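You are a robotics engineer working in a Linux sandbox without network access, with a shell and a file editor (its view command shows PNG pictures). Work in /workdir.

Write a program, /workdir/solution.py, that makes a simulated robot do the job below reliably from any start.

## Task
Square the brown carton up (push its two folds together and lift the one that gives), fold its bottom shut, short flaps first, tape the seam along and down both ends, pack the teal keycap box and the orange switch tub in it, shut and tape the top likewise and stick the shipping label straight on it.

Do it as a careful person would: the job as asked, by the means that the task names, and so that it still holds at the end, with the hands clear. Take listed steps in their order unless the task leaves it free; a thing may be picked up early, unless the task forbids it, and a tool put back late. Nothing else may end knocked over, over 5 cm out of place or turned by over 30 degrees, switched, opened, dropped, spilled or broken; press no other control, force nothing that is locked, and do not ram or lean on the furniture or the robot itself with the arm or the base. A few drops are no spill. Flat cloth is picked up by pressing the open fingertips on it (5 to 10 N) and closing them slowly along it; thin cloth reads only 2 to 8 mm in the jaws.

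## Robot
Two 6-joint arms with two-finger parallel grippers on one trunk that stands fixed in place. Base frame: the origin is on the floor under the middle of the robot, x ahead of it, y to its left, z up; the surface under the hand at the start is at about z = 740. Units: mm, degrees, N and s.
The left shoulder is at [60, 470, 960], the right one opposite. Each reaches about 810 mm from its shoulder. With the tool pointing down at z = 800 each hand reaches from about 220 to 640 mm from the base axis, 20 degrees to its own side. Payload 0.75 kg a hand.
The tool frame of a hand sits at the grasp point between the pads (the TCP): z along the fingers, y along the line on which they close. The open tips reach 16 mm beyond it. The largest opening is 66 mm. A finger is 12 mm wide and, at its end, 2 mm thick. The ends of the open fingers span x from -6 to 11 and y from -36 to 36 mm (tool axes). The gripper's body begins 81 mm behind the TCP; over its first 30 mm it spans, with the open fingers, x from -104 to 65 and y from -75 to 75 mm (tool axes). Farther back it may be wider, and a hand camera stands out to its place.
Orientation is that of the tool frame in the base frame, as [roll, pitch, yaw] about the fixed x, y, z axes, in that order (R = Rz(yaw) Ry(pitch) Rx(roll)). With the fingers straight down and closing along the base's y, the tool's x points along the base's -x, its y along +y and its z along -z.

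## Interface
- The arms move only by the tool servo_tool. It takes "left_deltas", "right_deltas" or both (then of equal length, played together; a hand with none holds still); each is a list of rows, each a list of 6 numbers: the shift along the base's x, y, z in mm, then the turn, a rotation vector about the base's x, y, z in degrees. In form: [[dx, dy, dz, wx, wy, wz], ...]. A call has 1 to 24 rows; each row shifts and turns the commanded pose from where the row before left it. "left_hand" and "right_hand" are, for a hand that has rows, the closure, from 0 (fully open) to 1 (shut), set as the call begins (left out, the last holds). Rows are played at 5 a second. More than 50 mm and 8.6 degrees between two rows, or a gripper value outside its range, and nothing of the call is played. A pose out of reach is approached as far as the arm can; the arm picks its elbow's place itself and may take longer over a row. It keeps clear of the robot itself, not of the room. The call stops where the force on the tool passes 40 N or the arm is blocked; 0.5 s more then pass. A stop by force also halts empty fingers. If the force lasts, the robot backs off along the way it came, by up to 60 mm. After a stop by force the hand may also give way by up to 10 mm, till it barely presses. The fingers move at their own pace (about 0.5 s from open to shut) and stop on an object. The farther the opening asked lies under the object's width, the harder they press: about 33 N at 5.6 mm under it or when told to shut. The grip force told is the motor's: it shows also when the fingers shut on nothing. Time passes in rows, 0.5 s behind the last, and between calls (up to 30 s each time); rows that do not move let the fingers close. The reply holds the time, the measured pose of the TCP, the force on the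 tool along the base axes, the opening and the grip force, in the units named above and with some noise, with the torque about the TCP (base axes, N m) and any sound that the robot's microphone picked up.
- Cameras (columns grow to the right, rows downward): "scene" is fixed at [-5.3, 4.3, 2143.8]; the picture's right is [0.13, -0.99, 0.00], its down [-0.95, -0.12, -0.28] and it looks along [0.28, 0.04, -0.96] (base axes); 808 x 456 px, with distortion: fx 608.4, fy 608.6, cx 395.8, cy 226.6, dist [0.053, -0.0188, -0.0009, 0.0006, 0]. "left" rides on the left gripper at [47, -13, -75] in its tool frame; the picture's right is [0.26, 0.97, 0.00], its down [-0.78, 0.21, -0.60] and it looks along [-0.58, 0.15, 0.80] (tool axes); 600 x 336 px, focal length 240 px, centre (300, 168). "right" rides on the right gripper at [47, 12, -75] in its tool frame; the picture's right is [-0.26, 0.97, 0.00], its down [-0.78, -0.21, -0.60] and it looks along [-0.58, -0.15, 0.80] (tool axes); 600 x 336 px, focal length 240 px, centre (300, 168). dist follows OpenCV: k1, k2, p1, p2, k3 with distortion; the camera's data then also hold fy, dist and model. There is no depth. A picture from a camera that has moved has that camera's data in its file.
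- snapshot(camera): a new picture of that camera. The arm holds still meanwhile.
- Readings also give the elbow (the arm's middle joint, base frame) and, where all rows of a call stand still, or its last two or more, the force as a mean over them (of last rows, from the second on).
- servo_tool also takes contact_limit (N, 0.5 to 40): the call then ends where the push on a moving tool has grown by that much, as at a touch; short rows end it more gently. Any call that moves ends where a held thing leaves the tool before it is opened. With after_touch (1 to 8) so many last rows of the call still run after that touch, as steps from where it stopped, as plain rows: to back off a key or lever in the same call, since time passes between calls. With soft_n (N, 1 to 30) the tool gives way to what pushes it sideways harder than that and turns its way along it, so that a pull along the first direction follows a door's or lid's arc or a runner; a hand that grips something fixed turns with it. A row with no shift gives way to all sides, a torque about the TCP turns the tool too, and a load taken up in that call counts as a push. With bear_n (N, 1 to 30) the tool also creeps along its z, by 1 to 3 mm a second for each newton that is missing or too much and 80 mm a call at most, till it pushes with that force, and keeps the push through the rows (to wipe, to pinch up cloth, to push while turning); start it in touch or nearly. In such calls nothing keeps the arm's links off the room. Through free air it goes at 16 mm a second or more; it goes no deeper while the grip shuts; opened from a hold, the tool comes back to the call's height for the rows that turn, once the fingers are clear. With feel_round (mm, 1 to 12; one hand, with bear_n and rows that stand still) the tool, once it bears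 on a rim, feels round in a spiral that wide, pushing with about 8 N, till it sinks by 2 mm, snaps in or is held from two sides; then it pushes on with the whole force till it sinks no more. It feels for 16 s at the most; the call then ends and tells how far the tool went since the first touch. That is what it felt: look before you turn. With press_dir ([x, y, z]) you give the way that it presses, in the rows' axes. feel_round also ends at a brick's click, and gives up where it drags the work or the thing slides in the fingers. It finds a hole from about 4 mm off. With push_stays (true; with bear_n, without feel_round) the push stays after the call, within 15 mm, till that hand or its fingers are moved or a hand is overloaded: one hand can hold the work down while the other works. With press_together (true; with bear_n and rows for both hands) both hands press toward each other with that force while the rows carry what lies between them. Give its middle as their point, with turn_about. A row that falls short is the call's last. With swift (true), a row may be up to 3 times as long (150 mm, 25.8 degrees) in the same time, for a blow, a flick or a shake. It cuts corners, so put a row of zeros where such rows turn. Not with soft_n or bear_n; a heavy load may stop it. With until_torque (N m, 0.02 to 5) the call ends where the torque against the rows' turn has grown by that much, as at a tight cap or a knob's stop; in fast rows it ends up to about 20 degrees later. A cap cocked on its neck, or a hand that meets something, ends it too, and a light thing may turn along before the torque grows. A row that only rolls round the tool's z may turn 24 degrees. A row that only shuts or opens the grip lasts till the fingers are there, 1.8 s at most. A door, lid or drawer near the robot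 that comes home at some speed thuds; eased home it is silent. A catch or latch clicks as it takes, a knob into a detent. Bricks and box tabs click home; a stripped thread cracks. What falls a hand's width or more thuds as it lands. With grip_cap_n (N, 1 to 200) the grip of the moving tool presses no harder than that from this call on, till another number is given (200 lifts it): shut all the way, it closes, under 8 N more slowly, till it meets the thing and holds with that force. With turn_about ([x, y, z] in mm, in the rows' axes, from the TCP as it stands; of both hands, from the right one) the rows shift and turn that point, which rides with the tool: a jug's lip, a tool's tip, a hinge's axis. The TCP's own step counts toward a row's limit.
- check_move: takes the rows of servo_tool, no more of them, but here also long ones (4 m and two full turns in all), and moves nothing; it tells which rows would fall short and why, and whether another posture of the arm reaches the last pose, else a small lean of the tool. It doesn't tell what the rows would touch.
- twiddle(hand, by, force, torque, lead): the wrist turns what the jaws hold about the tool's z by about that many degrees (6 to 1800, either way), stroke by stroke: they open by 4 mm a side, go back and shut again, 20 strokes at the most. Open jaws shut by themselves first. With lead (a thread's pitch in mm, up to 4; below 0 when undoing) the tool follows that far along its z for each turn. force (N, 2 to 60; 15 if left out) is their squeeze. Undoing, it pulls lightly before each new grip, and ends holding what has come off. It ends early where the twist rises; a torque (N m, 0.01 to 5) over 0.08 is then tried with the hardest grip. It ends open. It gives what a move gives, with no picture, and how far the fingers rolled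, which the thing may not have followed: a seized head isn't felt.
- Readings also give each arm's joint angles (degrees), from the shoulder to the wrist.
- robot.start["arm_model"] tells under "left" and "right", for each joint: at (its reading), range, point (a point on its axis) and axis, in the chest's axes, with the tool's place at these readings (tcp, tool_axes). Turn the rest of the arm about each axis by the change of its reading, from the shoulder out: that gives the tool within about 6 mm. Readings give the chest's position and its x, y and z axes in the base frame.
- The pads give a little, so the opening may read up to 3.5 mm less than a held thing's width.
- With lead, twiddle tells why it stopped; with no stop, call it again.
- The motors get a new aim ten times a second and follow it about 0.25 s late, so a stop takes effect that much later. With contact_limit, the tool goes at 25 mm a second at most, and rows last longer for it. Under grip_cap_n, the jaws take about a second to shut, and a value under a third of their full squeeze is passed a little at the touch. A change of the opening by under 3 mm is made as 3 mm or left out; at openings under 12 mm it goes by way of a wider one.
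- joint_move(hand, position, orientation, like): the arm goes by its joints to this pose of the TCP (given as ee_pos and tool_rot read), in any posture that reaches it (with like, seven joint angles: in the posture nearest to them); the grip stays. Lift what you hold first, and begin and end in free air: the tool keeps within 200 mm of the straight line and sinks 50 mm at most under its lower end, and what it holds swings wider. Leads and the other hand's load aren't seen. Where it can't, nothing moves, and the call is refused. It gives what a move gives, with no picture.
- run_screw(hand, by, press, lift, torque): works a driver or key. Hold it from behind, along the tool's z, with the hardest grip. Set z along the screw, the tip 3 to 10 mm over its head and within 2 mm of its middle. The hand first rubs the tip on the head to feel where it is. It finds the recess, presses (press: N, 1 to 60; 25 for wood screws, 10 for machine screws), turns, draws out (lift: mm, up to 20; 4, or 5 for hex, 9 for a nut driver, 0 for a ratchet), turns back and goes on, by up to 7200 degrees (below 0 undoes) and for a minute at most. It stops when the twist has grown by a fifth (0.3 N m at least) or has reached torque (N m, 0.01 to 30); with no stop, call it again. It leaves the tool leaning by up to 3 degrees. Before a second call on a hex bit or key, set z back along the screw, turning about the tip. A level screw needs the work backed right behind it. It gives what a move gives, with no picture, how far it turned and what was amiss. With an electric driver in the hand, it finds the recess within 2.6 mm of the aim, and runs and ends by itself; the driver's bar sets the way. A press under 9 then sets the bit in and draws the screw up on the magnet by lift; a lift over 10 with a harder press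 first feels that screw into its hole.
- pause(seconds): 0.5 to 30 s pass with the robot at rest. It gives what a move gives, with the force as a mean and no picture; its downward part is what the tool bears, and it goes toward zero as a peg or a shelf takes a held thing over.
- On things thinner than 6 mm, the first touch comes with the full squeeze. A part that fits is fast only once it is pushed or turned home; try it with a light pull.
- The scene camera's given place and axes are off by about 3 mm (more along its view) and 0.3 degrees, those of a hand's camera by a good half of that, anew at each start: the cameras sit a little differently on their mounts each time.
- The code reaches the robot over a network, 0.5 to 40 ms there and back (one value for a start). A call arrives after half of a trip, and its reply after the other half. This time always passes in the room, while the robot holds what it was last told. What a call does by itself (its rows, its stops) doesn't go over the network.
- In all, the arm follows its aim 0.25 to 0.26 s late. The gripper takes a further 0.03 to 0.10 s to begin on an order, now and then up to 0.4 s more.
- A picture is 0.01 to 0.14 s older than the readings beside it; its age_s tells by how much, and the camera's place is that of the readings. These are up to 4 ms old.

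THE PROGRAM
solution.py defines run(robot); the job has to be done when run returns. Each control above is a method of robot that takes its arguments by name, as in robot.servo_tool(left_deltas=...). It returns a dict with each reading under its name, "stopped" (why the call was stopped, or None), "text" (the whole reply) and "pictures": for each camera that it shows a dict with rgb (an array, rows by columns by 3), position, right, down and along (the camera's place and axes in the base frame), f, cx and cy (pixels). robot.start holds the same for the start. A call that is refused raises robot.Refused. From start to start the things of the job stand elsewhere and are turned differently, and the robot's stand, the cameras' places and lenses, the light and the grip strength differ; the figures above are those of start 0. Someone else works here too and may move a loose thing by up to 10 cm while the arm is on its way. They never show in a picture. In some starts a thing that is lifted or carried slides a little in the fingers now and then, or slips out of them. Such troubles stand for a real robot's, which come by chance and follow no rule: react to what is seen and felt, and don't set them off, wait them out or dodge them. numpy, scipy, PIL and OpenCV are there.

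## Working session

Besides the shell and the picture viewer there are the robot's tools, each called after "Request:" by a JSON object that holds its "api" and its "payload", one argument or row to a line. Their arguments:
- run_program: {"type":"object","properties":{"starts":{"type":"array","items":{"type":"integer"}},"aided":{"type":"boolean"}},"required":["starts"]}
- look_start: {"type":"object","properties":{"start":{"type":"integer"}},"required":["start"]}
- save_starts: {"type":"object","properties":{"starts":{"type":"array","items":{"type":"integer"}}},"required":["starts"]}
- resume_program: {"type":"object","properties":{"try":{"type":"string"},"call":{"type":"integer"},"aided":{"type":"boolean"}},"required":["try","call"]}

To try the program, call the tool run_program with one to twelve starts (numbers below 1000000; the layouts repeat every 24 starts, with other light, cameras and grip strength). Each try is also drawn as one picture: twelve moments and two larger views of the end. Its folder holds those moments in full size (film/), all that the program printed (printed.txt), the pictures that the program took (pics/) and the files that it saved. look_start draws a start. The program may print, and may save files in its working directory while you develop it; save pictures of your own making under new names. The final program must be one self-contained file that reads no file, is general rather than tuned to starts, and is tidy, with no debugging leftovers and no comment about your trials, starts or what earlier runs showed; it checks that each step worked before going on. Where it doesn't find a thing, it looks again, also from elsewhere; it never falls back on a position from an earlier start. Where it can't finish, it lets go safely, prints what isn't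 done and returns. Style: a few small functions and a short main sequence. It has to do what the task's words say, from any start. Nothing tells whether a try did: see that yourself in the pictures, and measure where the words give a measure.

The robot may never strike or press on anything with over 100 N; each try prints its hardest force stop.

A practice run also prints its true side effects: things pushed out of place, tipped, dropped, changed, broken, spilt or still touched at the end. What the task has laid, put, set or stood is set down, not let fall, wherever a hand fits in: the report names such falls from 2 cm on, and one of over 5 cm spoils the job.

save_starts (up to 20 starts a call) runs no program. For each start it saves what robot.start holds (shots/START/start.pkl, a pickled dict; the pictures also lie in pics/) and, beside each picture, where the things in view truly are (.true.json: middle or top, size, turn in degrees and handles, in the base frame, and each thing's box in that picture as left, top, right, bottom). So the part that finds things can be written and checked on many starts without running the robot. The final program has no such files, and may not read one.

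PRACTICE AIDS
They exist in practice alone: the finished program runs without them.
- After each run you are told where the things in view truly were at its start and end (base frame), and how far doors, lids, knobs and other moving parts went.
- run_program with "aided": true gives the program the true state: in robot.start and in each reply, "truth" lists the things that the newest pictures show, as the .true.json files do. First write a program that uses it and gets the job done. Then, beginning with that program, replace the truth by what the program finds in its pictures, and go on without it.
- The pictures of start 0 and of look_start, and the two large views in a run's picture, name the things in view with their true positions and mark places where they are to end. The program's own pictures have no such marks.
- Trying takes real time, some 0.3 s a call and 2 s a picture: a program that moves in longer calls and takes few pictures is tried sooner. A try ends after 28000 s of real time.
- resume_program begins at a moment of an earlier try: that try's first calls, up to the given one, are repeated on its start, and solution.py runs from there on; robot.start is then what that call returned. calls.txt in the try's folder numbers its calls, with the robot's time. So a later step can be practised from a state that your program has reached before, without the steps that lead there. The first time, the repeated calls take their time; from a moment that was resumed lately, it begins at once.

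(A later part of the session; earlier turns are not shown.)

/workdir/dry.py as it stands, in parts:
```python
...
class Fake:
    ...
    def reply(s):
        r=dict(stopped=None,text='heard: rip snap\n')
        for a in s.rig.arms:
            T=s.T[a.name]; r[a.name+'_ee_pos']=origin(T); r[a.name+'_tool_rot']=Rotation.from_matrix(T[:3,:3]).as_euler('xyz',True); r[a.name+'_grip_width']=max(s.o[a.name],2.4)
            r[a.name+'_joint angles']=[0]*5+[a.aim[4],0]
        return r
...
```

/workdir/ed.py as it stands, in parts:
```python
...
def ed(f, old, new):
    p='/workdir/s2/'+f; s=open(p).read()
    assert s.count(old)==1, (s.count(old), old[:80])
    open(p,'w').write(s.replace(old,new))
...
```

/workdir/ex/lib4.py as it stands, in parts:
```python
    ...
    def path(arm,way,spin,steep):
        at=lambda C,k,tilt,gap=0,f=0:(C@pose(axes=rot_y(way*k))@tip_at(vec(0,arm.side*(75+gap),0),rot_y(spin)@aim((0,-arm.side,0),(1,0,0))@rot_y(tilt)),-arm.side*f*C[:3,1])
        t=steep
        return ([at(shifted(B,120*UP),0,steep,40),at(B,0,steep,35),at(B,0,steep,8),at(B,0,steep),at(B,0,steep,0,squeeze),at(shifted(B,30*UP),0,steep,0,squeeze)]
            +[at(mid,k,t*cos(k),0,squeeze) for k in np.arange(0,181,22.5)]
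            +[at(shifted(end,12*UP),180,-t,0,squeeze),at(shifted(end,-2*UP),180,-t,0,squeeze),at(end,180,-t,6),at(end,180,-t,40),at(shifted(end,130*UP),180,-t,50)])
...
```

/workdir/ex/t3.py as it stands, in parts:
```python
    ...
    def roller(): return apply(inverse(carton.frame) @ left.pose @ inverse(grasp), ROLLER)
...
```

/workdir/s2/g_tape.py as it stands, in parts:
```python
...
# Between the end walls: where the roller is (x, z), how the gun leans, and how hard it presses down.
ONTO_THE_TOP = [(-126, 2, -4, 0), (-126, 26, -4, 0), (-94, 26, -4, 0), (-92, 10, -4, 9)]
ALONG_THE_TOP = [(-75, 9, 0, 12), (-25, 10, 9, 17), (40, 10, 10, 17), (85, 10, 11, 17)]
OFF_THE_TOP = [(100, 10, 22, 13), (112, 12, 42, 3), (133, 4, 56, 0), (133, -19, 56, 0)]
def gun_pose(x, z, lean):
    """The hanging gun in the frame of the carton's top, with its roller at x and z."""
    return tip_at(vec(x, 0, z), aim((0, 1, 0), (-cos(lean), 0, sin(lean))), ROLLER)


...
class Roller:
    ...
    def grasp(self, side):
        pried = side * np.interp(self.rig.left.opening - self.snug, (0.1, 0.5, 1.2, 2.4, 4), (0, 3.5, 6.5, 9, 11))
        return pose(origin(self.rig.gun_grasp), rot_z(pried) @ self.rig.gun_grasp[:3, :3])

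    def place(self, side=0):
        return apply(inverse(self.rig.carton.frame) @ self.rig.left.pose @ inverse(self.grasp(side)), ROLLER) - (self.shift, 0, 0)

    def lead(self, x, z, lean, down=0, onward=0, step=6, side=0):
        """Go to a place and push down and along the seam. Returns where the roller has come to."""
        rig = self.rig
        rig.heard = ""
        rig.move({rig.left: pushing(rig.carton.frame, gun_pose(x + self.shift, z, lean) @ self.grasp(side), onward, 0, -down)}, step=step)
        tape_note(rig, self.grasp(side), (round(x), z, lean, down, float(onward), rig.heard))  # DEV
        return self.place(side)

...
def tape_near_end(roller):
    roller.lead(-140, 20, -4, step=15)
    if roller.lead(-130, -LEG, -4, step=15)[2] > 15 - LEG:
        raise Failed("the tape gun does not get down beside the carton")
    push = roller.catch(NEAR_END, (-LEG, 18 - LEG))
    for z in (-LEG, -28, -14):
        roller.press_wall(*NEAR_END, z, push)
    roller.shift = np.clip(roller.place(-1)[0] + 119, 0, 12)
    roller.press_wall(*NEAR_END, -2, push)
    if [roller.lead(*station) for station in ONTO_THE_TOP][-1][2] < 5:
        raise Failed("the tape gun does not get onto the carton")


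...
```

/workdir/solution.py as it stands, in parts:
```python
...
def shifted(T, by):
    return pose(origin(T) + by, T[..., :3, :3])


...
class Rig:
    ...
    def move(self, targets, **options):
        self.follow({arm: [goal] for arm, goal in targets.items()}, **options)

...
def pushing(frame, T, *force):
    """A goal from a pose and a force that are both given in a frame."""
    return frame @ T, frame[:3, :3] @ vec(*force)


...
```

```bash
cd /workdir; cat t_r.py; python3 t_r.py 'runs/106_*' | head -60; grep -n "def tape_note" -A16 s2/z_dev.py; ./lg.sh 106 90 | grep -n -E "tape|gun|TROUBLE" | cut -c1-220 | head -70
```

```text
import glob,re,sys,numpy as np
R={170:[],98:[]}
for f in sorted(glob.glob(sys.argv[1]+'/log.txt')):
    L=open(f).read().split('\n'); g=re.findall(r'STAGE.*grip ([\d.]+)','\n'.join(L)); row=None
    for i,l in enumerate(L):
        m=re.match(r" roller \((-?\d+), (-?\d+), (-?\d+), (\d+), .*?\) \[(.*?)\] -?\d+ (T\[(.*?)\])?",l)
        if not m: continue
        key=int(m[1]),int(m[2]); a=np.array(m[5].split(),float); t=np.array(m[7].split(),float) if m[7] else a*np.nan
        if key==(-140,20): row={}; top=170 if int(re.search(r'l\[.*? (\d+)\]',L[i-1])[1])>1075 else 98
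        if key[1]==-14: key='w'
        row[key]=a[1],t[1]
        if key==(85,10):
            v=np.array([row[k] for k in ('w',(-94,26),(-92,10),(-75,9),(-25,10),(40,10),(85,10))]); R[top].append(v)
            if len(sys.argv)>2: print(f[5:-8],g[-1],top,v[:,0].astype(int),np.nan_to_num(v[:,1]).astype(int))
np.set_printoptions(precision=1,suppress=True)
for top,v in R.items():
    v=np.array(v); print(top,len(v),'assumed',np.median(v[...,0],0),v[...,0].std(0),'true',np.nanmedian(v[...,1],0),np.nanstd(v[...,1],0))
170 12 assumed [ 2.  3.  0.  0. -1.  0.  2.] [1.4 1.3 1.8 1.9 1.9 1.9 2.4] true [nan nan nan nan nan nan nan] [nan nan nan nan nan nan nan]
98 12 assumed [ 2.   3.   0.5 -0.5 -0.5  0.5  2.5] [1.9 1.8 3.6 3.1 2.9 3.4 3.5] true [nan nan nan nan nan nan nan] [nan nan nan nan nan nan nan]
95:def tape_note(rig, grasp, want):
96-    T = inverse(rig.carton.frame) @ rig.left.pose @ inverse(grasp); s = ''
97-    for t in D.truth or []:
98-        if t['name'] == 'blue tape gun':
99-            c, h = apply(inverse(rig.carton.frame) @ D.gauge, [t['centre'], t['handles'][0]]); u = unit(c - h); v = unit(np.cross((0, 1, 0), u))
100-            a = bearing(93, 17); x, y = cos(a) * u - sin(a) * v, sin(a) * u + cos(a) * v; s = 'T%s%d' % ((c + 142 * x - 51 * y).round(), round(bearing(-x[2], -x[0])))
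101-    log(' roller', want, apply(T, ROLLER).round(), round(bearing(-T[2, 0], -T[0, 0])), s, 'w%.1f' % rig.left.opening)
102-class Counting:
103-    def __init__(s, robot): s._r = robot; s.start = robot.start; s.Refused = robot.Refused; D.truth = robot.start.get('truth'); D.known = {t['name']: t for t in D.truth or []}
104-    def __getattr__(s, name):
105-        def g(**kw):
106-            D.calls += 1; r = getattr(s._r, name)(**kw); D.truth = r.get('truth', D.truth); D.t = r.get('t', D.t)
107-            D.known.update({t['name']: t for t in r.get('truth', [])})
108-            return r
109-        return g
110-def stage(rig, name, **extra):
111-    for p in D.pics:
6:find tape gun m0.72 q0.38 [530 581] 17
12:TROUBLE clear_table a move fell short: stopped in row 4 (right hand): the held thing left the tool #78 [('set_aside', 1331), ('carry', 1292)]
51:find tape gun m0.72 q0.39 [529 582] 17
52:find upended tape gun m0.49 q0.12 [430 531] 4
53:find overturned tape gun m0.77 q0.17 [458 538] -161
55:find tape gun m0.72 q0.41 [530 582] 17
56:find tape gun m0.57 q0.34 [531 581] 17
57:still tape gun 0.0
58:gun q0.44 [-3 0.8 1.1 0.1 -6.6 0.1]
60:find tape gun m0.72 q0.38 [532 591] 25
61:find upended tape gun m0.50 q0.09 [567 640] -49
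62:find overturned tape gun m0.81 q0.17 [457 534] -153
64:tape [79 83 58 60 65 63 61 58 56 57 54 47 43 42] [0.7 0.7 0.7 0.2 0.2]
65:== tape_seam call 430 t 698 cpu 76 grip 21.5 MB 333
97:find tape gun m0.72 q0.38 [531 591] 25
98:find upended tape gun m0.51 q0.10 [439 528] 12
99:find overturned tape gun m0.81 q0.16 [458 533] -155
101:find tape gun m0.69 q0.40 [533 592] 25
102:find tape gun m0.54 q0.35 [534 592] 25
103:still tape gun 1.0
104:gun q0.43 [-3.5 0.8 -4.6 1.1 -4.4 -0.4]
106:find tape gun m0.71 q0.38 [530 588] 26
107:find upended tape gun m0.50 q0.08 [439 528] -147
108:find overturned tape gun m0.81 q0.17 [456 532] -154
109:TROUBLE tape_seam the tape gun runs off the seam #715 [('tape_seam', 2196), ('run_tape', 2156)]
112:find tape gun m0.71 q0.39 [531 589] 25
113:find upended tape gun m0.50 q0.09 [562 636] -46
114:find overturned tape gun m0.81 q0.16 [458 534] -153
116:find tape gun m0.70 q0.40 [531 590] 25
117:find tape gun m0.56 q0.34 [532 590] 25
118:still tape gun 1.0
119:gun q0.44 [-6 0.1 -4.6 0.3 -3.5 0]
121:find tape gun m0.72 q0.38 [535 591] 24
122:find upended tape gun m0.50 q0.10 [441 529] 11
123:find overturned tape gun m0.78 q0.16 [461 538] -153
124:TROUBLE tape_seam the tape gun runs off the seam #804 [('tape_seam', 2196), ('run_tape', 2156)]
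127:find tape gun m0.71 q0.38 [534 590] 25
128:find upended tape gun m0.50 q0.07 [563 633] -44
129:find overturned tape gun m0.78 q0.16 [458 533] -154
131:find tape gun m0.71 q0.40 [535 592] 24
132:find tape gun m0.55 q0.35 [535 592] 25
133:still tape gun 0.0
134:gun q0.43 [-5.7 1.1 -1.3 -0.1 -5.4 -0.1]
136:find tape gun m0.72 q0.39 [533 590] 25
137:find upended tape gun m0.50 q0.10 [444 527] 10
138:find overturned tape gun m0.81 q0.16 [457 534] -154
140:tape [60 65 60 61 62 62 62 59 57 53 50 56 38 37] [0.3 0.4 0.7 0.2 0.2]
141:== tape_seam call 916 t 1504 cpu 167 grip 21.6 MB 333/workdir/t_r.py:17: RuntimeWarning: All-NaN slice encountered
  v=np.array(v); print(top,len(v),'assumed',np.median(v[...,0],0),v[...,0].std(0),'true',np.nanmedian(v[...,1],0),np.nanstd(v[...,1],0))
numpy/lib/_nanfunctions_impl.py:2015: RuntimeWarning: Degrees of freedom <= 0 for slice.
  var = nanvar(a, axis=axis, dtype=dtype, out=out, ddof=ddof,
```

```bash
cd /workdir; python3 t_r.py 'runs/10[3456]_*' v 2>/dev/null; grep -E "^ roller|TROUBLE" runs/106_90/log.txt | cut -c1-120 | sed -n '22,70p'
```

```text
104_start24 33.6 170 [ 0  2 -2 -1 -2  0  3] [-10 -11 -10  -9  -9  -7  -5]
104_start24 33.6 98 [ 1  4  2 -1  2  2  3] [-10 -11 -11 -12  -6  -7  -4]
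104_start26 33.6 170 [ 1  1 -1 -2  0 -2  1] [ -8 -10 -10 -12  -8  -7  -4]
104_start26 33.6 98 [ 0  4  1 -1  0  0  3] [ -8  -8  -8 -10  -9  -8  -5]
104_start27 21.5 170 [ 2  4  1 -1 -1  0  1] [ 2  2  1 -1 -1  3  0]
104_start27 21.5 98 [ 5  7  2  1  3 11 16] [ 4  8  9  9 15 57 71]
104_start27 21.5 98 [4 8 4 1 2 3 6] [0 6 7 2 4 6 7]
104_start29 26.7 170 [ 2  4  1 -1  0 -1  0] [-4 -4 -5 -4 -4 -4 -2]
104_start29 26.7 98 [ 1  2 -2 -1 -1 -2  0] [-11  -8  -7  -4  -1  -3  -1]
104_start37 26.8 170 [4 6 4 0 1 1 4] [ 4  5  4 -1  0 -1  2]
104_start37 26.8 98 [3 6 3 0 2 4 4] [-2  5  6  3  7  9  9]
104_start41 24.8 170 [ 3  3  2 -2 -2  0  2] [ -4  -9 -10  -8  -4  -1   2]
104_start41 24.8 98 [ 1  5  1 -1 -1  1  2] [-11 -10  -8  -7   0   1   3]
104_start42 33.5 170 [ 1  2  1 -2 -1 -3  1] [3 3 2 0 2 1 4]
104_start42 33.5 98 [ 3  4 -1 -1 -1  0  1] [-2 -4 -5 -1 -1  1  2]
104_start43 33.7 170 [ 0  4  1  0  0 -1  3] [-12 -11  -9  -8  -5  -7  -3]
104_start43 33.7 98 [0 5 4 1 2 4 5] [-11  -5  -4  -7  -6  -3  -1]
104_start44 29.8 170 [ 3  3  1  0  0 -1  3] [-3 -5 -4 -3 -5 -3 -1]
104_start44 29.8 98 [ 1  3 -1  0  1  5  4] [-6 -1 -1 -2 -1  3  2]
104_start45 26.5 170 [ 1  2  1  0  0 -1 -1] [-8 -4 -5 -6 -5 -6 -4]
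104_start45 26.5 98 [-2  0  0 -2 -2 -2  0] [-5  0  1  0  0  0  4]
104_start46 27.6 170 [ 1  3  1 -1  0  1  3] [-5 -2 -6 -4 -3 -4  1]
104_start46 27.6 98 [3 3 3 0 0 2 4] [-10  -9  -5  -6  -6  -2   0]
105_start49 34.1 170 [ 0  3  0  0 -2  0  1] [-8 -5 -6 -5 -4 -3  0]
105_start49 34.1 98 [-2  2 -2 -1  0 -1 -2] [-10  -7  -6  -5  -3  -3  -4]
105_start52 28.7 170 [ 1  3 -2 -5 -4 -1  0] [ -9 -10  -9  -6  -1   3   1]
105_start52 28.7 98 [ 0  2 -3 -4 -3 -4 -1] [-10 -11 -11  -8  -4  -5  -1]
105_start54 33.7 170 [ 2  5  1  0 -1 -1 -1] [-7 -6 -4 -3 -1  0  0]
105_start54 33.7 98 [-1  0 -3 -3 -2 -2 -1] [-11 -14 -12 -12  -7  -6  -6]
105_start55 31.5 170 [ 1  2  0 -4 -2 -2  0] [ 0  2  0 -1 -2  1  4]
105_start55 31.5 98 [ 1  4 -2 -2 -3 -1  0] [-6 -7 -8 -7 -7  0  1]
105_start56 32.8 170 [ 2  4  1 -1 -1  0  3] [-6 -6 -5 -5 -2 -2  1]
105_start56 32.8 98 [ 1  4  1 -1  1  3  4] [-10  -9  -7  -9  -7  -1  -1]
105_start57 33.7 170 [ 0  0 -2 -2 -2 -4  0] [-7 -9 -9 -9 -8 -9 -7]
105_start57 33.7 98 [ 1  0 -3 -5 -2  1  0] [-10 -11 -11 -11 -10  -8  -7]
105_start58 31.7 170 [ 2  5  0 -1 -1 -2  0] [-5 -6 -6 -5 -4 -7 -7]
105_start58 31.7 98 [1 4 2 0 2 2 4] [-12 -11  -7  -9  -6  -7  -4]
105_start59 32.8 170 [ 0  1 -3 -5 -4 -4 -1] [-7 -8 -8 -6 -2  0  1]
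105_start59 32.8 98 [-1  1 -4 -3 -3 -2  2] [-11 -10 -11  -9  -4  -3   3]
105_start60 33.8 170 [ 3  3  1  0  0 -2  3] [ -6 -13 -11 -12  -6  -8  -4]
105_start60 33.8 98 [ 1  4  0 -1  2  2  4] [-9 -6 -6 -6 -2 -1  0]
105_start66 33.5 170 [ 1  2 -1 -1 -2 -1 -1] [-4 -1 -1  0  0  1  1]
105_start66 33.5 98 [ 0  2  0 -3 -2 -2  1] [-6 -3 -2 -5 -4 -4  1]
106_start72 32.6 170 [ 1  2  2  0 -1  0  3] [0 0 0 0 0 0 0]
106_start72 32.6 98 [-2  1  2 -1 -1 -1  3] [0 0 0 0 0 0 0]
106_start73 20.9 170 [ 0  1 -3 -5 -4 -5 -3] [0 0 0 0 0 0 0]
106_start73 20.9 98 [-2  1 -5 -4 -5 -4 -3] [0 0 0 0 0 0 0]
106_start74 26.7 170 [ 3  3 -2 -3 -2 -2 -2] [0 0 0 0 0 0 0]
106_start74 26.7 98 [ 1  3 -1 -3 -2 -1 -1] [0 0 0 0 0 0 0]
106_start75 33.7 170 [ 0  3  0 -3 -1 -1  1] [0 0 0 0 0 0 0]
106_start75 33.7 98 [ 2  6  0  0 -1  4  3] [0 0 0 0 0 0 0]
106_start76 28.9 170 [ 0  2  0 -3 -5 -1  0] [0 0 0 0 0 0 0]
106_start76 28.9 98 [-1  1 -7 -8 -7 -4 -5] [0 0 0 0 0 0 0]
106_start77 33.7 170 [2 5 3 1 1 2 4] [0 0 0 0 0 0 0]
106_start77 33.7 98 [2 5 4 3 1 3 6] [0 0 0 0 0 0 0]
106_start78 33.5 170 [4 4 0 0 0 0 3] [0 0 0 0 0 0 0]
106_start78 33.5 98 [ 2  3  0  0  0 -1  2] [0 0 0 0 0 0 0]
106_start85 21.6 170 [ 1  3 -1 -1 -1 -2  1] [0 0 0 0 0 0 0]
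106_start85 21.6 98 [ 0  3  0 -1 -1  0  1] [0 0 0 0 0 0 0]
106_start89 25.5 170 [ 3  4  1  0 -1  1  2] [0 0 0 0 0 0 0]
106_start89 25.5 98 [ 2  4  3 -1  0  1  2] [0 0 0 0 0 0 0]
106_start90 21.6 170 [4 6 3 1 0 1 2] [0 0 0 0 0 0 0]
106_start90 21.6 98 [5 7 1 2 2 4 3] [0 0 0 0 0 0 0]
106_start93 34.0 170 [3 3 0 0 2 2 5] [0 0 0 0 0 0 0]
106_start93 34.0 98 [2 3 7 4 4 6 8] [0 0 0 0 0 0 0]
106_start94 33.7 170 [2 4 2 1 0 1 5] [0 0 0 0 0 0 0]
106_start94 33.7 98 [2 4 2 1 2 6 5] [0 0 0 0 0 0 0]
170 33 assumed [ 1.  3.  1. -1. -1. -1.  1.] [1.3 1.4 1.7 1.7 1.5 1.6 2. ] true [-6. -6. -6. -5. -4. -3.  0.] [4.1 5.  4.2 3.5 2.8 3.7 3.2]
98 34 assumed [ 1.   3.5  0.  -1.   0.   1.   2.5] [1.8 2.  2.9 2.3 2.3 3.3 3.6] true [-10.   -7.5  -6.5  -6.5  -4.   -2.5   0. ] [ 4.2  5.9  5.9  5.2  5.5 13.  15.3]grep: runs/106_90/log.txt: No such file or directory
```

```bash
cd /workdir; cat s2/b_arm.py
```

```text
# ---------------------------------------------------------------- moving the soft arms

SAG = vec(.8, .16, .165, .6, .3, 3.2)  # degrees that a joint yields per N m
PLAY = vec(.25, .08, .32, .22, .15, .28)  # degrees that friction holds a joint back
PLAY_BY_LOAD = vec(0, .08, .055, 0, .05, 0)
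OPEN = 66


def camera_pose(data):
    u, _, vt = np.linalg.svd(np.stack([data["right"], data["down"], data["along"]], 1))
    return pose(data["position"], u @ vt)


class Arm:
    """One arm: its readings, its calibration, what it holds and what it was last told."""

    def __init__(self, name, side, reply):
        self.name, self.side = name, side
        self.offsets, self.mount = np.zeros(6), np.eye(4)
        self.trim, self.lean = np.zeros(6), np.zeros(6)
        self.push, self.adrift = np.zeros(3), False
        self.hold()
        self.read(reply)
        self.aim = self.q
        self.command = self.command_for(self.q)
        self.eye = inverse(self.reading) @ camera_pose(reply["pictures"][name])

    def hold(self, spheres=(), weight=0.0, weight_at=(0, 0, 0), push_at=(0, 0, 0)):
        """Note what the hand holds: its shape, its weight and where it pushes with it (tool frame)."""
        self.held, self.weight, self.weight_at, self.push_at = np.reshape(spheres, (-1, 4)), weight, weight_at, push_at

    def read(self, reply):
        axes = Rotation.from_euler("xyz", reply[self.name + "_tool_rot"], degrees=True).as_matrix()
        self.reading = pose(reply[self.name + "_ee_pos"], axes)
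        self.q = joints(self.side, self.reading, reply[self.name + "_joint angles"][5] < 0)
        self.opening = reply[self.name + "_grip_width"]

    @property
    def pose(self):
        return forward(self.side, self.q + self.offsets)

    @property
    def posture(self):
        return self.aim + self.offsets

    @property
    def target(self):
        return forward(self.side, self.posture)

    def joints(self, T):
        return joints(self.side, T, self.aim[4] < 0)

    def room(self, posture):
        return room(posture - self.offsets)

    def torques(self, q):
        """The torques that the arm's weight, its load and its push put on the joints."""
        elbow, wrist, T = chain(self.side, q + np.array([-np.eye(6), np.eye(6)]) / 2)
        lifting = (7.6 * elbow + 8.1 * wrist + 4.4 * origin(T) + self.weight * apply(T, self.weight_at)) @ UP
        before, after = lifting + apply(T, self.push_at) @ self.push
        return (before - after) / 1000 / np.radians(1)

    def command_for(self, q):
        """The pose to command so that the joints come to read q."""
        self.lean = np.clip(self.lean + (q - self.aim) / 0.3, -1, 1)
        self.aim, torques = q, self.torques(q)
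        return forward(self.side, q - SAG * torques + (PLAY + PLAY_BY_LOAD * np.abs(torques)) * self.lean + self.trim)

    def leg(self, T, by_joints, count):
        """Evenly spaced postures on the way to the pose T."""
        if self.room(self.joints(T)) < min(0, room(self.aim) - 1):
            log(self.joints(T))  # DEV
            raise Failed(f"the {self.name} arm does not reach {origin(T).round()}")
        shares = np.linspace(0, 1, count + 1)[:, None]
        if by_joints:
            return self.posture + (self.joints(T) - self.posture) * shares
        return self.joints(stepped(self.target, difference(self.target, T) * shares))

    def rows_needed(self, T, push, by_joints, step, turn):
        poses = forward(self.side, self.leg(T, by_joints, 6))
        parts = 6 * np.array([difference(a, b) for a, b in zip(poses, poses[1:])])
        return int(max(norm(parts[:, :3]).max() / step, norm(parts[:, 3:]).max() / turn, norm(push - self.push) / 4) + .99)

    def commands(self, T, push, by_joints, count):
        found = []
        for q, self.push in zip(self.leg(T, by_joints, count)[1:], np.linspace(self.push, push, count + 1)[1:]):
            found.append(self.command_for(q - self.offsets))
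        return found


class Rig:
    """Both arms, and what is known of the table. All poses given to it are true poses."""

    def __init__(self, robot):
        self.robot = robot
        self.left, self.right = self.arms = Arm("left", 1, robot.start), Arm("right", -1, robot.start)
        self.scene_mount, self.gains = np.eye(4), {}
        self.edge, self.furniture, self.clutter, self.places, self.carton = None, [], None, {}, None
        self.heard, self.gun_home, self.gun_grasp, self.label_hold = "", None, None, None

    def other(self, arm):
        return self.right if arm is self.left else self.left

    def ask(self, control, **arguments):
        try:
            reply = getattr(self.robot, control)(**arguments)
        except self.robot.Refused as refusal:
            raise Failed(f"the robot refused a move: {refusal}")
        for arm in self.arms:
            arm.read(reply)
        self.heard += reply["text"].partition("heard:")[2].partition("\n")[0]
        note(self, reply, arguments)  # DEV
        return reply

    def wait(self, seconds=0.5):
        self.ask("pause", seconds=seconds)

    def play(self, commands, grips=None, batch=24, **options):
        """Send lists of commanded poses, one pose a row."""
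        hands = {arm.name + "_hand": 1 - opening / OPEN for arm, opening in (grips or {}).items()}
        for first in range(0, len(next(iter(commands.values()))), batch):
            rows = {arm: rows_between([arm.command] + poses[first:first + batch]) for arm, poses in commands.items()}
            reply = self.ask("servo_tool", **{arm.name + "_deltas": rows[arm].tolist() for arm in rows}, **hands, **options)
            if reply["stopped"] or "out of reach" in reply["text"]:
                for arm in rows:
                    arm.command, arm.aim, arm.push, arm.adrift = arm.reading, arm.q, np.zeros(3), True
                    if f"({arm.name} hand): the held thing left" in (reply["stopped"] or ""):
                        arm.hold()
                why = reply["stopped"] or reply["text"].partition("as far as the arm can: ")[2]
                raise Failed(f"a move fell short: {why.split(';')[0].split(' (the')[0]}")
            for arm in rows:
                for row in rows[arm]:
                    arm.command = stepped(arm.command, row)

    def follow(self, paths, step=25.0, turn=5.0, by_joints=False, **options):
        """Lead the arms through their lists of poses, in straight lines or by their joints.

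        A pose may come paired with the force that the tool is to exert there."""
        commands = {arm: [] for arm in paths}
        before = {arm: (arm.aim, arm.push) for arm in paths}
        try:
            for goals in zip(*paths.values()):
                goals = {arm: goal if isinstance(goal, tuple) else (goal, np.zeros(3)) for arm, goal in zip(paths, goals)}
                count = max(1, *(arm.rows_needed(*goal, by_joints, step, turn) for arm, goal in goals.items()))
                for arm, goal in goals.items():
                    commands[arm] += arm.commands(*goal, by_joints, count)
        except Failed:
            for arm in paths:
                arm.aim, arm.push = before[arm]
            raise
        self.play(commands, **options)

    def move(self, targets, **options):
        self.follow({arm: [goal] for arm, goal in targets.items()}, **options)

    def grip(self, openings):
        self.play({arm: [arm.command] for arm in openings}, openings)

    def settle(self, *arms):
        """In free air, trim the commands until the tools are at their targets."""
        for _ in range(3):
            off = [arm for arm in arms if norm(difference(arm.pose, arm.target) * [1, 1, 1, 1.5, 1.5, 1.5]) > 1.2]
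            for arm in off:
                error = np.where(np.abs(arm.aim - arm.q) > 0.08, arm.aim - arm.q, 0)
                arm.lean, arm.trim = np.where(error, np.sign(error), arm.lean), np.clip(arm.trim + error, -1.2, 1.2)
            if off:
                self.play({arm: [arm.command_for(arm.aim)] for arm in off})

    def jump(self, arm, posture):
        """Have the robot itself go to a nearby posture. This passes a straight wrist, and finds the command again after a stop."""
        aim, command = arm.aim, arm.command_for(posture - arm.offsets)
        arm.aim = aim
        self.ask("joint_move", hand=arm.name, position=origin(command).tolist(), like=np.insert(posture, 2, 0).tolist(),
                 orientation=Rotation.from_matrix(command[:3, :3]).as_euler("xyz", True).tolist())
        arm.aim, arm.command, arm.adrift = posture - arm.offsets, command, False


def rows_between(poses):
    rows = np.array([difference(a, b) for a, b in zip(poses, poses[1:])])
    return np.round(rows / np.maximum(1, np.maximum(norm(rows[:, :3]) / 49.5, norm(rows[:, 3:]) / 8.5))[:, None], 3)
```

```bash
cd /workdir; grep -E "^ roller|TROUBLE" runs/106_start90/log.txt | cut -c1-120 | sed -n '22,72p'; grep -n "==" runs/106_start90/log.txt; ls runs/106_start90 | head -20
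```

```text
 roller (100, 10, 22, 13, 0.0, '') [93.  3. 10.] 22  w22.4
 roller (112, 12, 42, 3, 0.0, ' rip') [111.   5.   8.] 42  w22.1
 roller (133, 4, 56, 0, 0.0, '') [133.   5.  -1.] 56  w21.8
 roller (133, -19, 56, 0, 0.0, '') [132.   5. -24.] 56  w21.8
 roller (128, -19, 56, 0, -4.0, '') [130.   4. -32.] 53  w22.4
 roller (128, -19, 56, 0, -4.0, ' rip') [130.   5. -30.] 53  w23.1
 roller (128, -38, 56, 0, -5.5, '') [130.   4. -41.] 56  w23.4
 roller (128, -48, 56, 0, -5.5, ' rip') [130.   4. -48.] 56  w23.4
 roller (128, -48, 44, 0, -4.0, '') [130.   5. -50.] 44  w23.4
 roller (128, -48, 36, 0, -4.0, ' snap') [132.   5. -49.] 36  w23.4
 roller (150, -44, 35, 0, 0.0, '') [147.   5. -47.] 35  w23.1
 roller (155, 30, 10, 0, 0.0, '') [153.   4.  27.] 10  w22.8
 roller (-140, 20, -4, 0, 0.0, '') [-143.    6.   15.] -4  w21.8
 roller (-130, -44, -4, 0, 0.0, '') [-133.    6.  -50.] -4  w21.8
 roller (-128, -44, 1, 0, 4.0, '') [-118.    3.  -51.] 0  w21.8
 roller (-118, -44, 1, 0, 4.0, '') [-121.    5.  -51.] 2  w22.1
 roller (-121, -44, 1, 0, 4.0, '') [-115.    3.  -48.] 1  w22.1
 roller (-115, -44, 1, 0, 4.0, '') [-121.    4.  -52.] 3  w22.4
 roller (-121, -26, 1, 0, 4.0, '') [-122.    4.  -33.] 2  w22.8
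 roller (-122, -44, 1, 0, 5.0, '') [-120.    3.  -49.] 1  w23.1
 roller (-120, -26, 1, 0, 5.0, ' rip, snap, rip') [-120.    5.  -32.] 1  w23.4
 roller (-120, -44, 1, 0, 5.5, ' rip') [-120.    3.  -49.] 2  w23.8
 roller (-120, -28, 1, 0, 5.5, '') [-118.    5.  -34.] 1  w23.8
 roller (-118, -14, 1, 0, 5.5, '') [-118.    6.  -19.] 1  w23.8
 roller (-119, -2, 1, 0, 5.5, '') [-118.    5.   -8.] 0  w23.8
 roller (-126, 2, -4, 0, 0.0, '') [-127.    7.   -3.] -4  w22.1
 roller (-126, 26, -4, 0, 0.0, '') [-128.    7.   21.] -4  w22.1
 roller (-94, 26, -4, 0, 0.0, '') [-95.   8.  18.] -4  w22.1
 roller (-92, 10, -4, 9, 0.0, '') [-99.   1.  10.] -3  w22.1
 roller (-75, 9, 0, 12, 1.0, '') [-82.   1.   9.] 1  w22.1
 roller (-25, 10, 9, 17, 1.0, ' snap') [-26.  17. -12.] 9  w21.8
TROUBLE tape_seam the tape gun runs off the seam #715 [('tape_seam', 2196), ('run_tape', 2156)]
 roller (-140, 20, -4, 0, 0.0, '') [-141.    7.   16.] -4  w21.8
 roller (-130, -44, -4, 0, 0.0, '') [-132.    7.  -49.] -4  w21.8
 roller (-128, -44, 1, 0, 4.0, '') [-118.    4.  -51.] -1  w21.8
 roller (-118, -44, 1, 0, 4.0, '') [-120.    5.  -50.] 2  w22.1
 roller (-120, -44, 1, 0, 4.0, '') [-115.    4.  -44.] 0  w22.1
 roller (-115, -44, 1, 0, 4.0, '') [-120.    5.  -51.] 2  w22.4
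 roller (-120, -26, 1, 0, 4.0, '') [-121.    5.  -31.] 2  w22.8
 roller (-121, -44, 1, 0, 5.0, ' rip') [-120.    5.  -50.] 2  w23.4
 roller (-120, -44, 1, 0, 5.5, ' snap, rip') [-120.    5.  -50.] 1  w23.8
 roller (-120, -28, 1, 0, 5.5, ' snap, rip') [-119.    6.  -32.] 1  w24.1
 roller (-119, -14, 1, 0, 5.5, '') [-117.    5.  -19.] 1  w24.1
 roller (-119, -2, 1, 0, 5.5, '') [-118.    6.   -7.] 1  w24.4
 roller (-126, 2, -4, 0, 0.0, '') [-127.    6.   -1.] -4  w22.1
 roller (-126, 26, -4, 0, 0.0, '') [-128.    6.   22.] -4  w22.1
 roller (-94, 26, -4, 0, 0.0, '') [-94.   7.  20.] -4  w22.1
 roller (-92, 10, -4, 9, 0.0, '') [-101.    1.   11.] -3  w22.1
 roller (-75, 9, 0, 12, 1.0, '') [-95.   4.  11.] 2  w21.8
 roller (-25, 10, 9, 17, 1.0, ' snap') [-21.  20. -19.] 9  w21.8
TROUBLE tape_seam the tape gun runs off the seam #804 [('tape_seam', 2196), ('run_tape', 2156)]
78:== STAGE survey call 69 t 113 cpu 24 grip 0.2 MB 333
187:== STAGE clear_table call 157 t 219 cpu 30 grip 21.5 MB 333
280:== STAGE square_up call 230 t 340 cpu 42 grip 21.5 MB 333
303:== STAGE stand_up call 247 t 378 cpu 45 grip 21.5 MB 333
396:== STAGE fold_flaps call 320 t 499 cpu 56 grip 21.5 MB 333
569:== STAGE tape_seam call 430 t 698 cpu 76 grip 21.5 MB 333
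609:== STAGE turn_over call 459 t 772 cpu 93 grip 21.5 MB 333
740:== STAGE fill call 556 t 891 cpu 107 grip 21.5 MB 333
831:== STAGE fold_flaps call 626 t 996 cpu 115 grip 21.5 MB 333
1274:== STAGE tape_seam call 916 t 1504 cpu 167 grip 21.6 MB 333
1392:== STAGE stick_label call 1006 t 1638 cpu 184 grip 21.6 MB 333
1396:== STAGE park call 1009 t 1642 cpu 184 grip 21.6 MB 333
calls.txt
dump.pkl
film
film.png
log.txt
pics
printed.txt
solution.py
state_112.70.pkl
state_1503.50.pkl
state_1638.30.pkl
state_1642.30.pkl
state_219.40.pkl
state_339.80.pkl
state_377.90.pkl
state_498.90.pkl
state_697.50.pkl
state_772.30.pkl
state_890.80.pkl
state_995.70.pkl
```

```bash
cd /workdir; cat > /tmp/e1.py <<'E'
import sys; sys.path.insert(0,'/workdir')
from ed import *
ed('g_tape.py', '''ONTO_THE_TOP = [(-126, 2, -4, 0), (-126, 26, -4, 0), (-94, 26, -4, 0), (-92, 10, -4, 9)]
''', '''OVER_THE_EDGE = [(-126, 2, -4, 0), (-126, 26, -4, 0)]
ONTO_THE_TOP = [(-94, 26, -4, 0), (-92, 10, -4, 9)]
''')
ed('g_tape.py', '''onward=0, step=6, side=0):
        """Go to a place and push down and along the seam. Returns where the roller has come to."""
        rig = self.rig
        rig.heard = ""
        rig.move({rig.left: pushing(rig.carton.frame, gun_pose(x + self.shift, z, lean) @ self.grasp(side), onward, 0, -down)}, step=step)
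''', '''onward=0, step=6, side=0, y=0):
        """Go to a place and push down and along the seam. Returns where the roller has come to."""
        rig, gun = self.rig, shifted(gun_pose(x, z, lean), (self.shift, y, 0))
        rig.heard = ""
        rig.move({rig.left: pushing(rig.carton.frame, gun @ self.grasp(side), onward, 0, -down)}, step=step)
''')
ed('g_tape.py', '''    if [roller.lead(*station) for station in ONTO_THE_TOP][-1][2] < 5:
''', '''    for station in OVER_THE_EDGE:
        roller.lead(*station)
    stray = max(roller.place()[1] - 2, 0)  # set down too far to the left, the gun topples in the fingers
    for station, y in zip(ONTO_THE_TOP, (-stray, -stray / 2)):
        roller.lead(*station, y=y)
    if roller.place()[2] < 5:
''')
E
python3 /tmp/e1.py; ./mk.sh 10; echo "TRIES = 1" >> solution.py; sed -n '/^def run/,$p' s2/z_dev.py
```

```text
def run(robot):
    robot = Counting(robot); D.step = -1
    if robot.start['t'] > 0:
        robot.start = {**robot.start, 'pictures': pickle.load(open('/workdir/shots/0/start.pkl', 'rb'))['pictures']}
    rig = Rig(robot)
    if robot.start['t'] > 0:
        f = min(sorted(glob.glob('/workdir/runs/*_start%d/state_*.pkl' % START))[::-1], key=lambda f: round(abs(float(f[:-4].split('_')[-1]) - robot.start['t']), 1))
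        log('resumed', f, robot.start['t']); restore(rig, pickle.load(open(f, 'rb')))
    try:
        if 'experiment' in globals(): experiment(rig)
        else:
            for D.step in range(D.step + 1, LAST):
                persist(rig, STEPS[D.step], tries=TRIES); stage(rig, STEPS[D.step].__name__)
    except Failed as e: trouble_note(run, e); View(rig); View(rig, rig.left); View(rig, rig.right)
    except Exception: log('CRASH', traceback.format_exc())
    finally:
        for p in D.pics:
            v = p.pop('view'); p['pose'] = v.pose if v else p['pose']
        pickle.dump(dict(pics=D.pics), open('dump.pkl', 'wb'))
STEPS = [s for s, _ in STEPS] + [park]; LAST = len(STEPS); TRIES = 5
```

Request:
{"api": "resume_program", "payload": {
  "try": "106_start90",
  "call": 626,
  "aided": true
}}

```text
start 90: the program ran to its end; ended at 1202 s after 114 calls; force stops 0; side effects: none; picture: runs/107_start90/film.png
truly, at the start (base frame, mm): teal keycap box middle [400.0, -98.0, 756.0], turned 60.0 degrees; brown carton inside top [525.0, 336.0, 818.0], turned -169.0 degrees; orange switch tub middle [465.0, 99.0, 771.0], turned -159.0 degrees; shipping label middle [593.0, 57.0, 815.0], turned -125.0 degrees; brown carton right top flap middle [370.0, 185.0, 744.0], turned to -0.0 degrees (shut 90.0, open 0.0); brown carton back top flap middle [400.0, 187.0, 751.0], turned to 0.0 degrees (shut 90.0, open 0.0); brown carton back bottom flap middle [369.0, 352.0, 751.0], turned to 0.0 degrees (shut 90.0, open 0.0); brown carton back wall middle [385.0, 269.0, 751.0], turned to 178.0 degrees (shut 90.0, open 0.0); label feeder middle [620.0, 38.0, 777.0], turned -125.0 degrees; brown carton front bottom flap middle [516.0, 380.0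, 742.0], turned to 0.0 degrees (shut 90.0, open 0.0); brown carton left bottom flap middle [547.0, 381.0, 748.0], turned to 0.0 degrees (shut 90.0, open 0.0); brown carton left wall middle [562.0, 303.0, 748.0], turned to 2.0 degrees (shut 90.0, open 0.0); brown carton front top flap middle [547.0, 215.0, 742.0], turned to 0.0 degrees (shut 90.0, open 0.0); brown carton left top flap middle [576.0, 224.0, 748.0], turned to 0.0 degrees (shut 90.0, open 0.0); blue tape gun middle [529.0, 584.0, 769.0], turned 17.0 degrees; sticker roll middle [366.0, -400.0, 752.0], turned 90.0 degrees
truly, at the end (base frame, mm): brown carton middle [325.0, 123.0, 787.0], turned 41.0 degrees; shipping label middle [593.0, 57.0, 815.0], turned -125.0 degrees; brown carton right top flap middle [428.0, 111.0, 829.0], turned to 90.0 degrees (shut 90.0, open 0.0); brown carton left top flap middle [324.0, 21.0, 829.0], turned to 90.0 degrees (shut 90.0, open 0.0); brown carton right wall middle [456.0, 137.0, 787.0], turned to 89.3 degrees (shut 90.0, open 0.0); brown carton left wall middle [296.0, -5.0, 787.0], turned to 89.3 degrees (shut 90.0, open 0.0); brown carton front top flap middle [350.0, 95.0, 833.0], turned to 90.2 degrees (shut 90.0, open 0.0); brown carton back top flap middle [402.0, 38.0, 833.0], turned to 90.3 degrees (shut 90.0, open 0.0); brown carton back wall middle [428.0, 9.0, 787.0], turned to 90.7 degrees (shut 90.0, open 0.0); blue tape gun middle [534.0, 591.0, 769.0], turned 25.0 degrees; label feeder middle [620.0, 38.0, 777.0], turned -125.0 degrees; sticker roll middle [366.0, -400.0, 752.0], turned 90.0 degrees; carton leaflet middle [821.0, 259.0, 873.0], turned -89.0 degrees
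truly, parts that move: brown carton right top flap turns from 90 (shut) to 0 (open) degrees: -0 at the start, -0.1 to 108.8 on the way, 90 at the end; brown carton back top flap turns from 90 (shut) to 0 (open) degrees: 0 at the start, -77 to 90.3 on the way, 90.3 at the end; brown carton back bottom flap turns from 90 (shut) to 0 (open) degrees: 0 at the start, -0.7 to 90.3 on the way, 90 at the end; brown carton back wall turns from 90 (shut) to 0 (open) degrees: 178 at the start, 87.8 to 178 on the way, 90.7 at the end; brown carton front bottom flap turns from 90 (shut) to 0 (open) degrees: 0 at the start, -4.4 to 90.3 on the way, 90 at the end; brown carton left bottom flap turns from 90 (shut) to 0 (open) degrees: 0 at the start, 0 to 110.8 on the way, 89.7 at the end; brown carton left wall turns from 90 (shut) to 0 (open) degrees: 2 at the start, 2 to 92.2 on the way, 89.3 at the end; brown carton front top flap turns from 90 (shut) to 0 (open) degrees: 0 at the start, -80.9 to 90.3 on the way, 90.2 at the end
```

```bash
cd /workdir; grep -E "^ roller|TROUBLE" runs/107_start90/log.txt | cut -c1-120 | sed -n '8,32p'
```

```text
 roller (-117, -44, 1, 0, 5.0, '') [-120.    4.  -50.] 2 T[-114.    5.  -52.]1 w22.8
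 roller (-120, -26, 1, 0, 5.0, ' rip') [-120.    3.  -36.] 2 T[-114.    4.  -38.]1 w23.4
 roller (-120, -44, 1, 0, 5.5, ' rip, snap, rip') [-120.    3.  -49.] 2 T[-116.    3.  -52.]1 w23.8
 roller (-120, -28, 1, 0, 5.5, ' snap, rip') [-117.    4.  -34.] 1 T[-116.    4.  -37.]1 w23.8
 roller (-117, -14, 1, 0, 5.5, '') [-117.    4.  -19.] 1 T[-117.    7.  -23.]1 w23.8
 roller (-119, -2, 1, 0, 5.5, '') [-117.    5.   -8.] 1 T[-117.    9.  -11.]1 w23.8
 roller (-126, 2, -4, 0, 0.0, '') [-127.    7.   -4.] -4 T[-129.   11.   -9.]-3 w22.1
 roller (-126, 26, -4, 0, 0.0, '') [-129.    5.   20.] -4 T[-131.    9.   15.]-3 w21.8
 roller (-94, 26, -4, 0, 0.0, '') [-95.   3.  19.] -4 T[-95.   8.  13.]-3 w21.8
 roller (-92, 10, -4, 9, 0.0, ' rip') [-98.  -2.  12.] -3 T[-94.   9.   8.]-4 w21.8
 roller (-75, 9, 0, 12, 1.0, ' rip') [-78.  -1.  11.] 1 T[-71.  11.   8.]-1 w22.1
 roller (-25, 10, 9, 17, 1.0, ' rip, rip') [-28.  -1.  12.] 10 T[-27.  13.   8.]10 w21.8
 roller (40, 10, 10, 17, 1.0, ' rip') [36.  1. 12.] 11 T[38. 13.  8.]10 w21.8
 roller (85, 10, 11, 17, 1.0, ' rip') [83.  0. 12.] 11 T[83. 12.  8.]11 w21.8
 roller (100, 10, 22, 13, 0.0, '') [94.  2. 10.] 22 T[86. 13.  8.]25 w22.1
 roller (112, 12, 42, 3, 0.0, ' rip') [113.   4.   7.] 41 T[104.  11.   8.]44 w22.1
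 roller (133, 4, 56, 0, 0.0, '') [133.   6.  -0.] 56 T[132.  14.  -5.]55 w21.8
 roller (133, -19, 56, 0, 0.0, '') [134.   5. -25.] 56 T[133.  11. -29.]55 w21.8
 roller (128, -19, 56, 0, -4.0, '') [131.   3. -33.] 53 T[128.  10. -35.]53 w22.4
 roller (128, -19, 56, 0, -4.0, '') [131.   4. -31.] 53 T[128.  14. -34.]53 w23.1
 roller (128, -19, 56, 0, -4.0, ' rip') [132.   3. -28.] 54 T[128.  19. -31.]55 w23.8
 roller (128, -38, 56, 0, -5.5, '') [130.   1. -37.] 56 T[129.  23. -41.]55 w23.8
 roller (128, -48, 56, 0, -5.5, ' rip') [131.   2. -49.] 56 T[130.  26. -54.]55 w24.1
 roller (128, -48, 44, 0, -4.0, '') [132.   3. -51.] 44 T[131.  27. -54.]44 w24.4
 roller (128, -48, 36, 0, -4.0, ' snap') [133.   3. -48.] 36 T[132.  26. -52.]36 w24.4
```

```bash
cd /workdir; ls runs/107_start90/pics | tail -12; ls runs/107_start90/film; cat sh.py; grep -E "gun q" runs/107_start90/log.txt; grep -n "def gun_note" -A10 s2/z_dev.py
```

```text
734_left.json
734_left.png
787_scene.json
787_scene.png
788_left.json
788_left.png
793_scene.json
793_scene.png
794_left.json
794_left.png
795_right.json
795_right.png
00_0s.png
01_55s.png
02_113s.png
03_179s.png
04_283s.png
05_393s.png
06_599s.png
07_786s.png
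08_968s.png
09_1045s.png
10_1092s.png
11_1202s.png
# sh.py RUN_START indices [cols scale] : montage of a run's pictures; env M=1 draws the carton known at the next picture; Z zooms the scene
import os
from off import *
a=sys.argv[1:]; n,s=a[0].split('_'); d='runs/%03d_start%s'%(int(n),s); P=pickle.load(open(d+'/dump.pkl','rb'))['pics']
idx=eval('list(range(len(P)))[%s]'%a[1]) if ':' in a[1] else eval('[%s]'%a[1])
cols=int(a[2]) if len(a)>2 else 3; sc=float(a[3]) if len(a)>3 else .9; o=[]; rig=fake_rig()
for i,v in zip(idx,views_of(d,rig,idx)):
    dashes=None
    if os.environ.get('M'):
        nxt=next((p['carton'] for p in P[i+1:] if p['carton'] and p['call']>P[i]['call']+3),P[-1]['carton']); top,p=nxt
        dashes=Carton(level(*p[:3]),top).model(p[None])[0][0]
    im=draw(v,dashes,mask=False)
    if v.name=='scene':
        c=v.project(vec(400,60,860)); k=v.focal[0]/norm(origin(v.pose)-[400,60,860])*float(os.environ.get('Z',1.5))
        im=cv2.warpAffine(im,np.array([[k,0,c[0]-300*k],[0,k,c[1]-168*k]]),(600,336),flags=cv2.INTER_CUBIC|cv2.WARP_INVERSE_MAP)
    o.append(im)
cv2.imwrite('v/a.png',mont(o,cols,sc,['%d %s #%d'%(i%len(P),P[i]['cam'],P[i]['call']) for i in idx]))
gun q0.45 [-2.4  0.3 -3.8  0.5 -3.8 -0.1] true [ 3.6 -4.2 -5.2] roller err [-1.7  0.2 -1.7]
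91:def gun_note(rig, grasp, quality):
92-    s = 'gun q%.2f %s' % (quality, difference(GUN_GRASP, grasp))
93-    if 'blue tape gun' in D.known: x, G = true_slip(rig, D.known['blue tape gun']); s += ' true %s roller err %s' % (x, apply(G @ inverse(grasp), ROLLER) - ROLLER)
94-    log(s)
95-def tape_note(rig, grasp, want):
96-    T = inverse(rig.carton.frame) @ rig.left.pose @ inverse(grasp); s = ''
97-    for t in D.truth or []:
98-        if t['name'] == 'blue tape gun':
99-            c, h = apply(inverse(rig.carton.frame) @ D.gauge, [t['centre'], t['handles'][0]]); u = unit(c - h); v = unit(np.cross((0, 1, 0), u))
100-            a = bearing(93, 17); x, y = cos(a) * u - sin(a) * v, sin(a) * u + cos(a) * v; s = 'T%s%d' % ((c + 142 * x - 51 * y).round(), round(bearing(-x[2], -x[0])))
101-    log(' roller', want, apply(T, ROLLER).round(), round(bearing(-T[2, 0], -T[0, 0])), s, 'w%.1f' % rig.left.opening)
```

View /workdir/runs/107_start90/film.png

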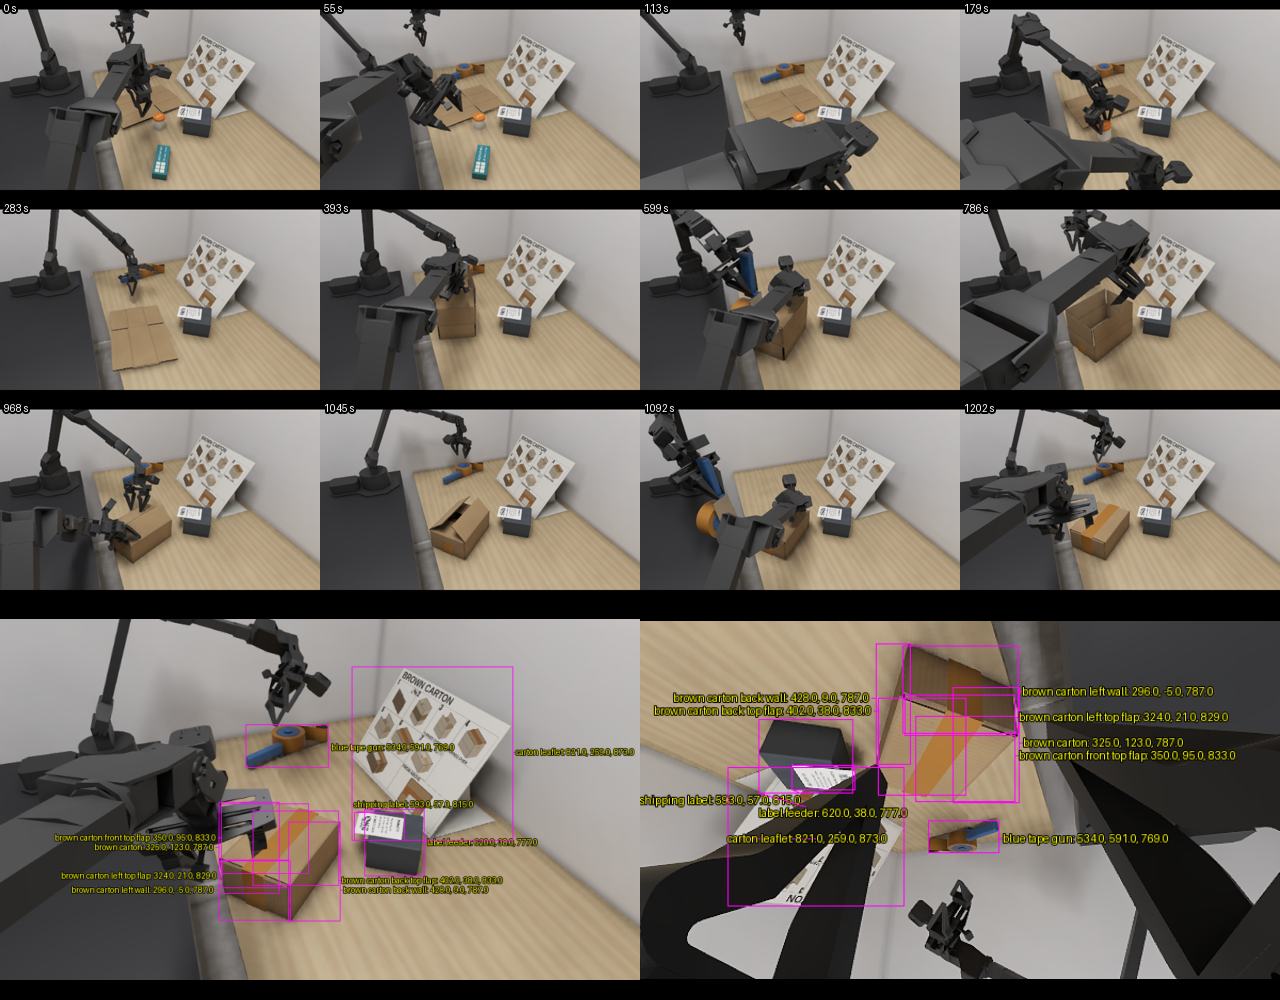

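```bash
cd /workdir; python3 - <<'E'
import cv2, numpy as np
ims=[cv2.resize(cv2.imread(f'runs/107_start90/pics/{n}.png'),None,fx=1.3,fy=1.3,interpolation=cv2.INTER_CUBIC) for n in ('794_left','795_right')]
cv2.imwrite('v/a.png',np.hstack(ims))
E
```

```text
(no output)
```

View /workdir/v/a.png

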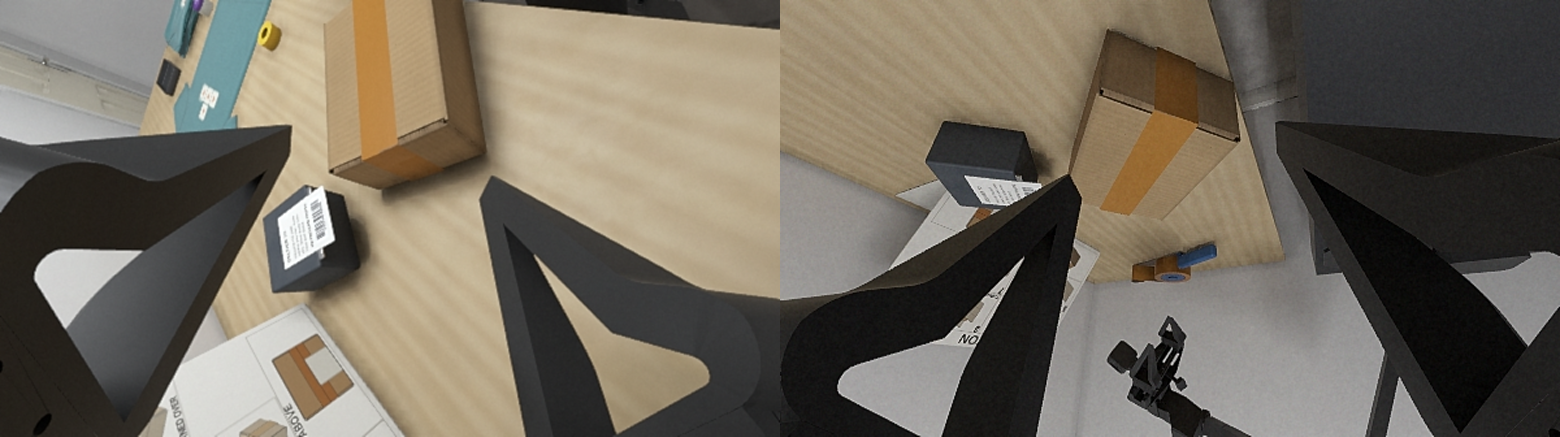

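```bash
cd /workdir; cat > /tmp/e1.py <<'E'
import sys; sys.path.insert(0,'/workdir')
from ed import *
ed('b_arm.py', '''        self.opening = reply[self.name + "_grip_width"]
''', '''        self.opening, self.squeeze = reply[self.name + "_grip_width"], reply[self.name + "_gripper_force"]
''')
ed('g_tape.py', '''        rig.heard = ""
        rig.move({rig.left: pushing(''', '''        rig.heard, down = "", min(down, 0.66 * rig.left.squeeze)  # a harder push may topple the gun in the fingers
        rig.move({rig.left: pushing(''')
ed('g_tape.py', '''    stray = max(roller.place()[1] - 2, 0)  # set down too far to the left, the gun topples in the fingers
    for station, y in zip(ONTO_THE_TOP, (-stray, -stray / 2)):
''', '''    stray = max(roller.place()[1] - 2, 0)  # the roller keeps to the track on which it lands
    for station, y in zip(ONTO_THE_TOP, (-1.5 * stray, -stray / 2)):
''')
E
python3 /tmp/e1.py; grep -n "grip_width" *.py ex/*.py s2/z_dev.py | grep -v "^solution" | cut -c1-160; ./mk.sh 10; echo "TRIES = 1" >> solution.py
```

```text
dry.py:14:            T=s.T[a.name]; r[a.name+'_ee_pos']=origin(T); r[a.name+'_tool_rot']=Rotation.from_matrix(T[:3,:3]).as_euler('xyz',True); r[a.name+'_grip_w
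```

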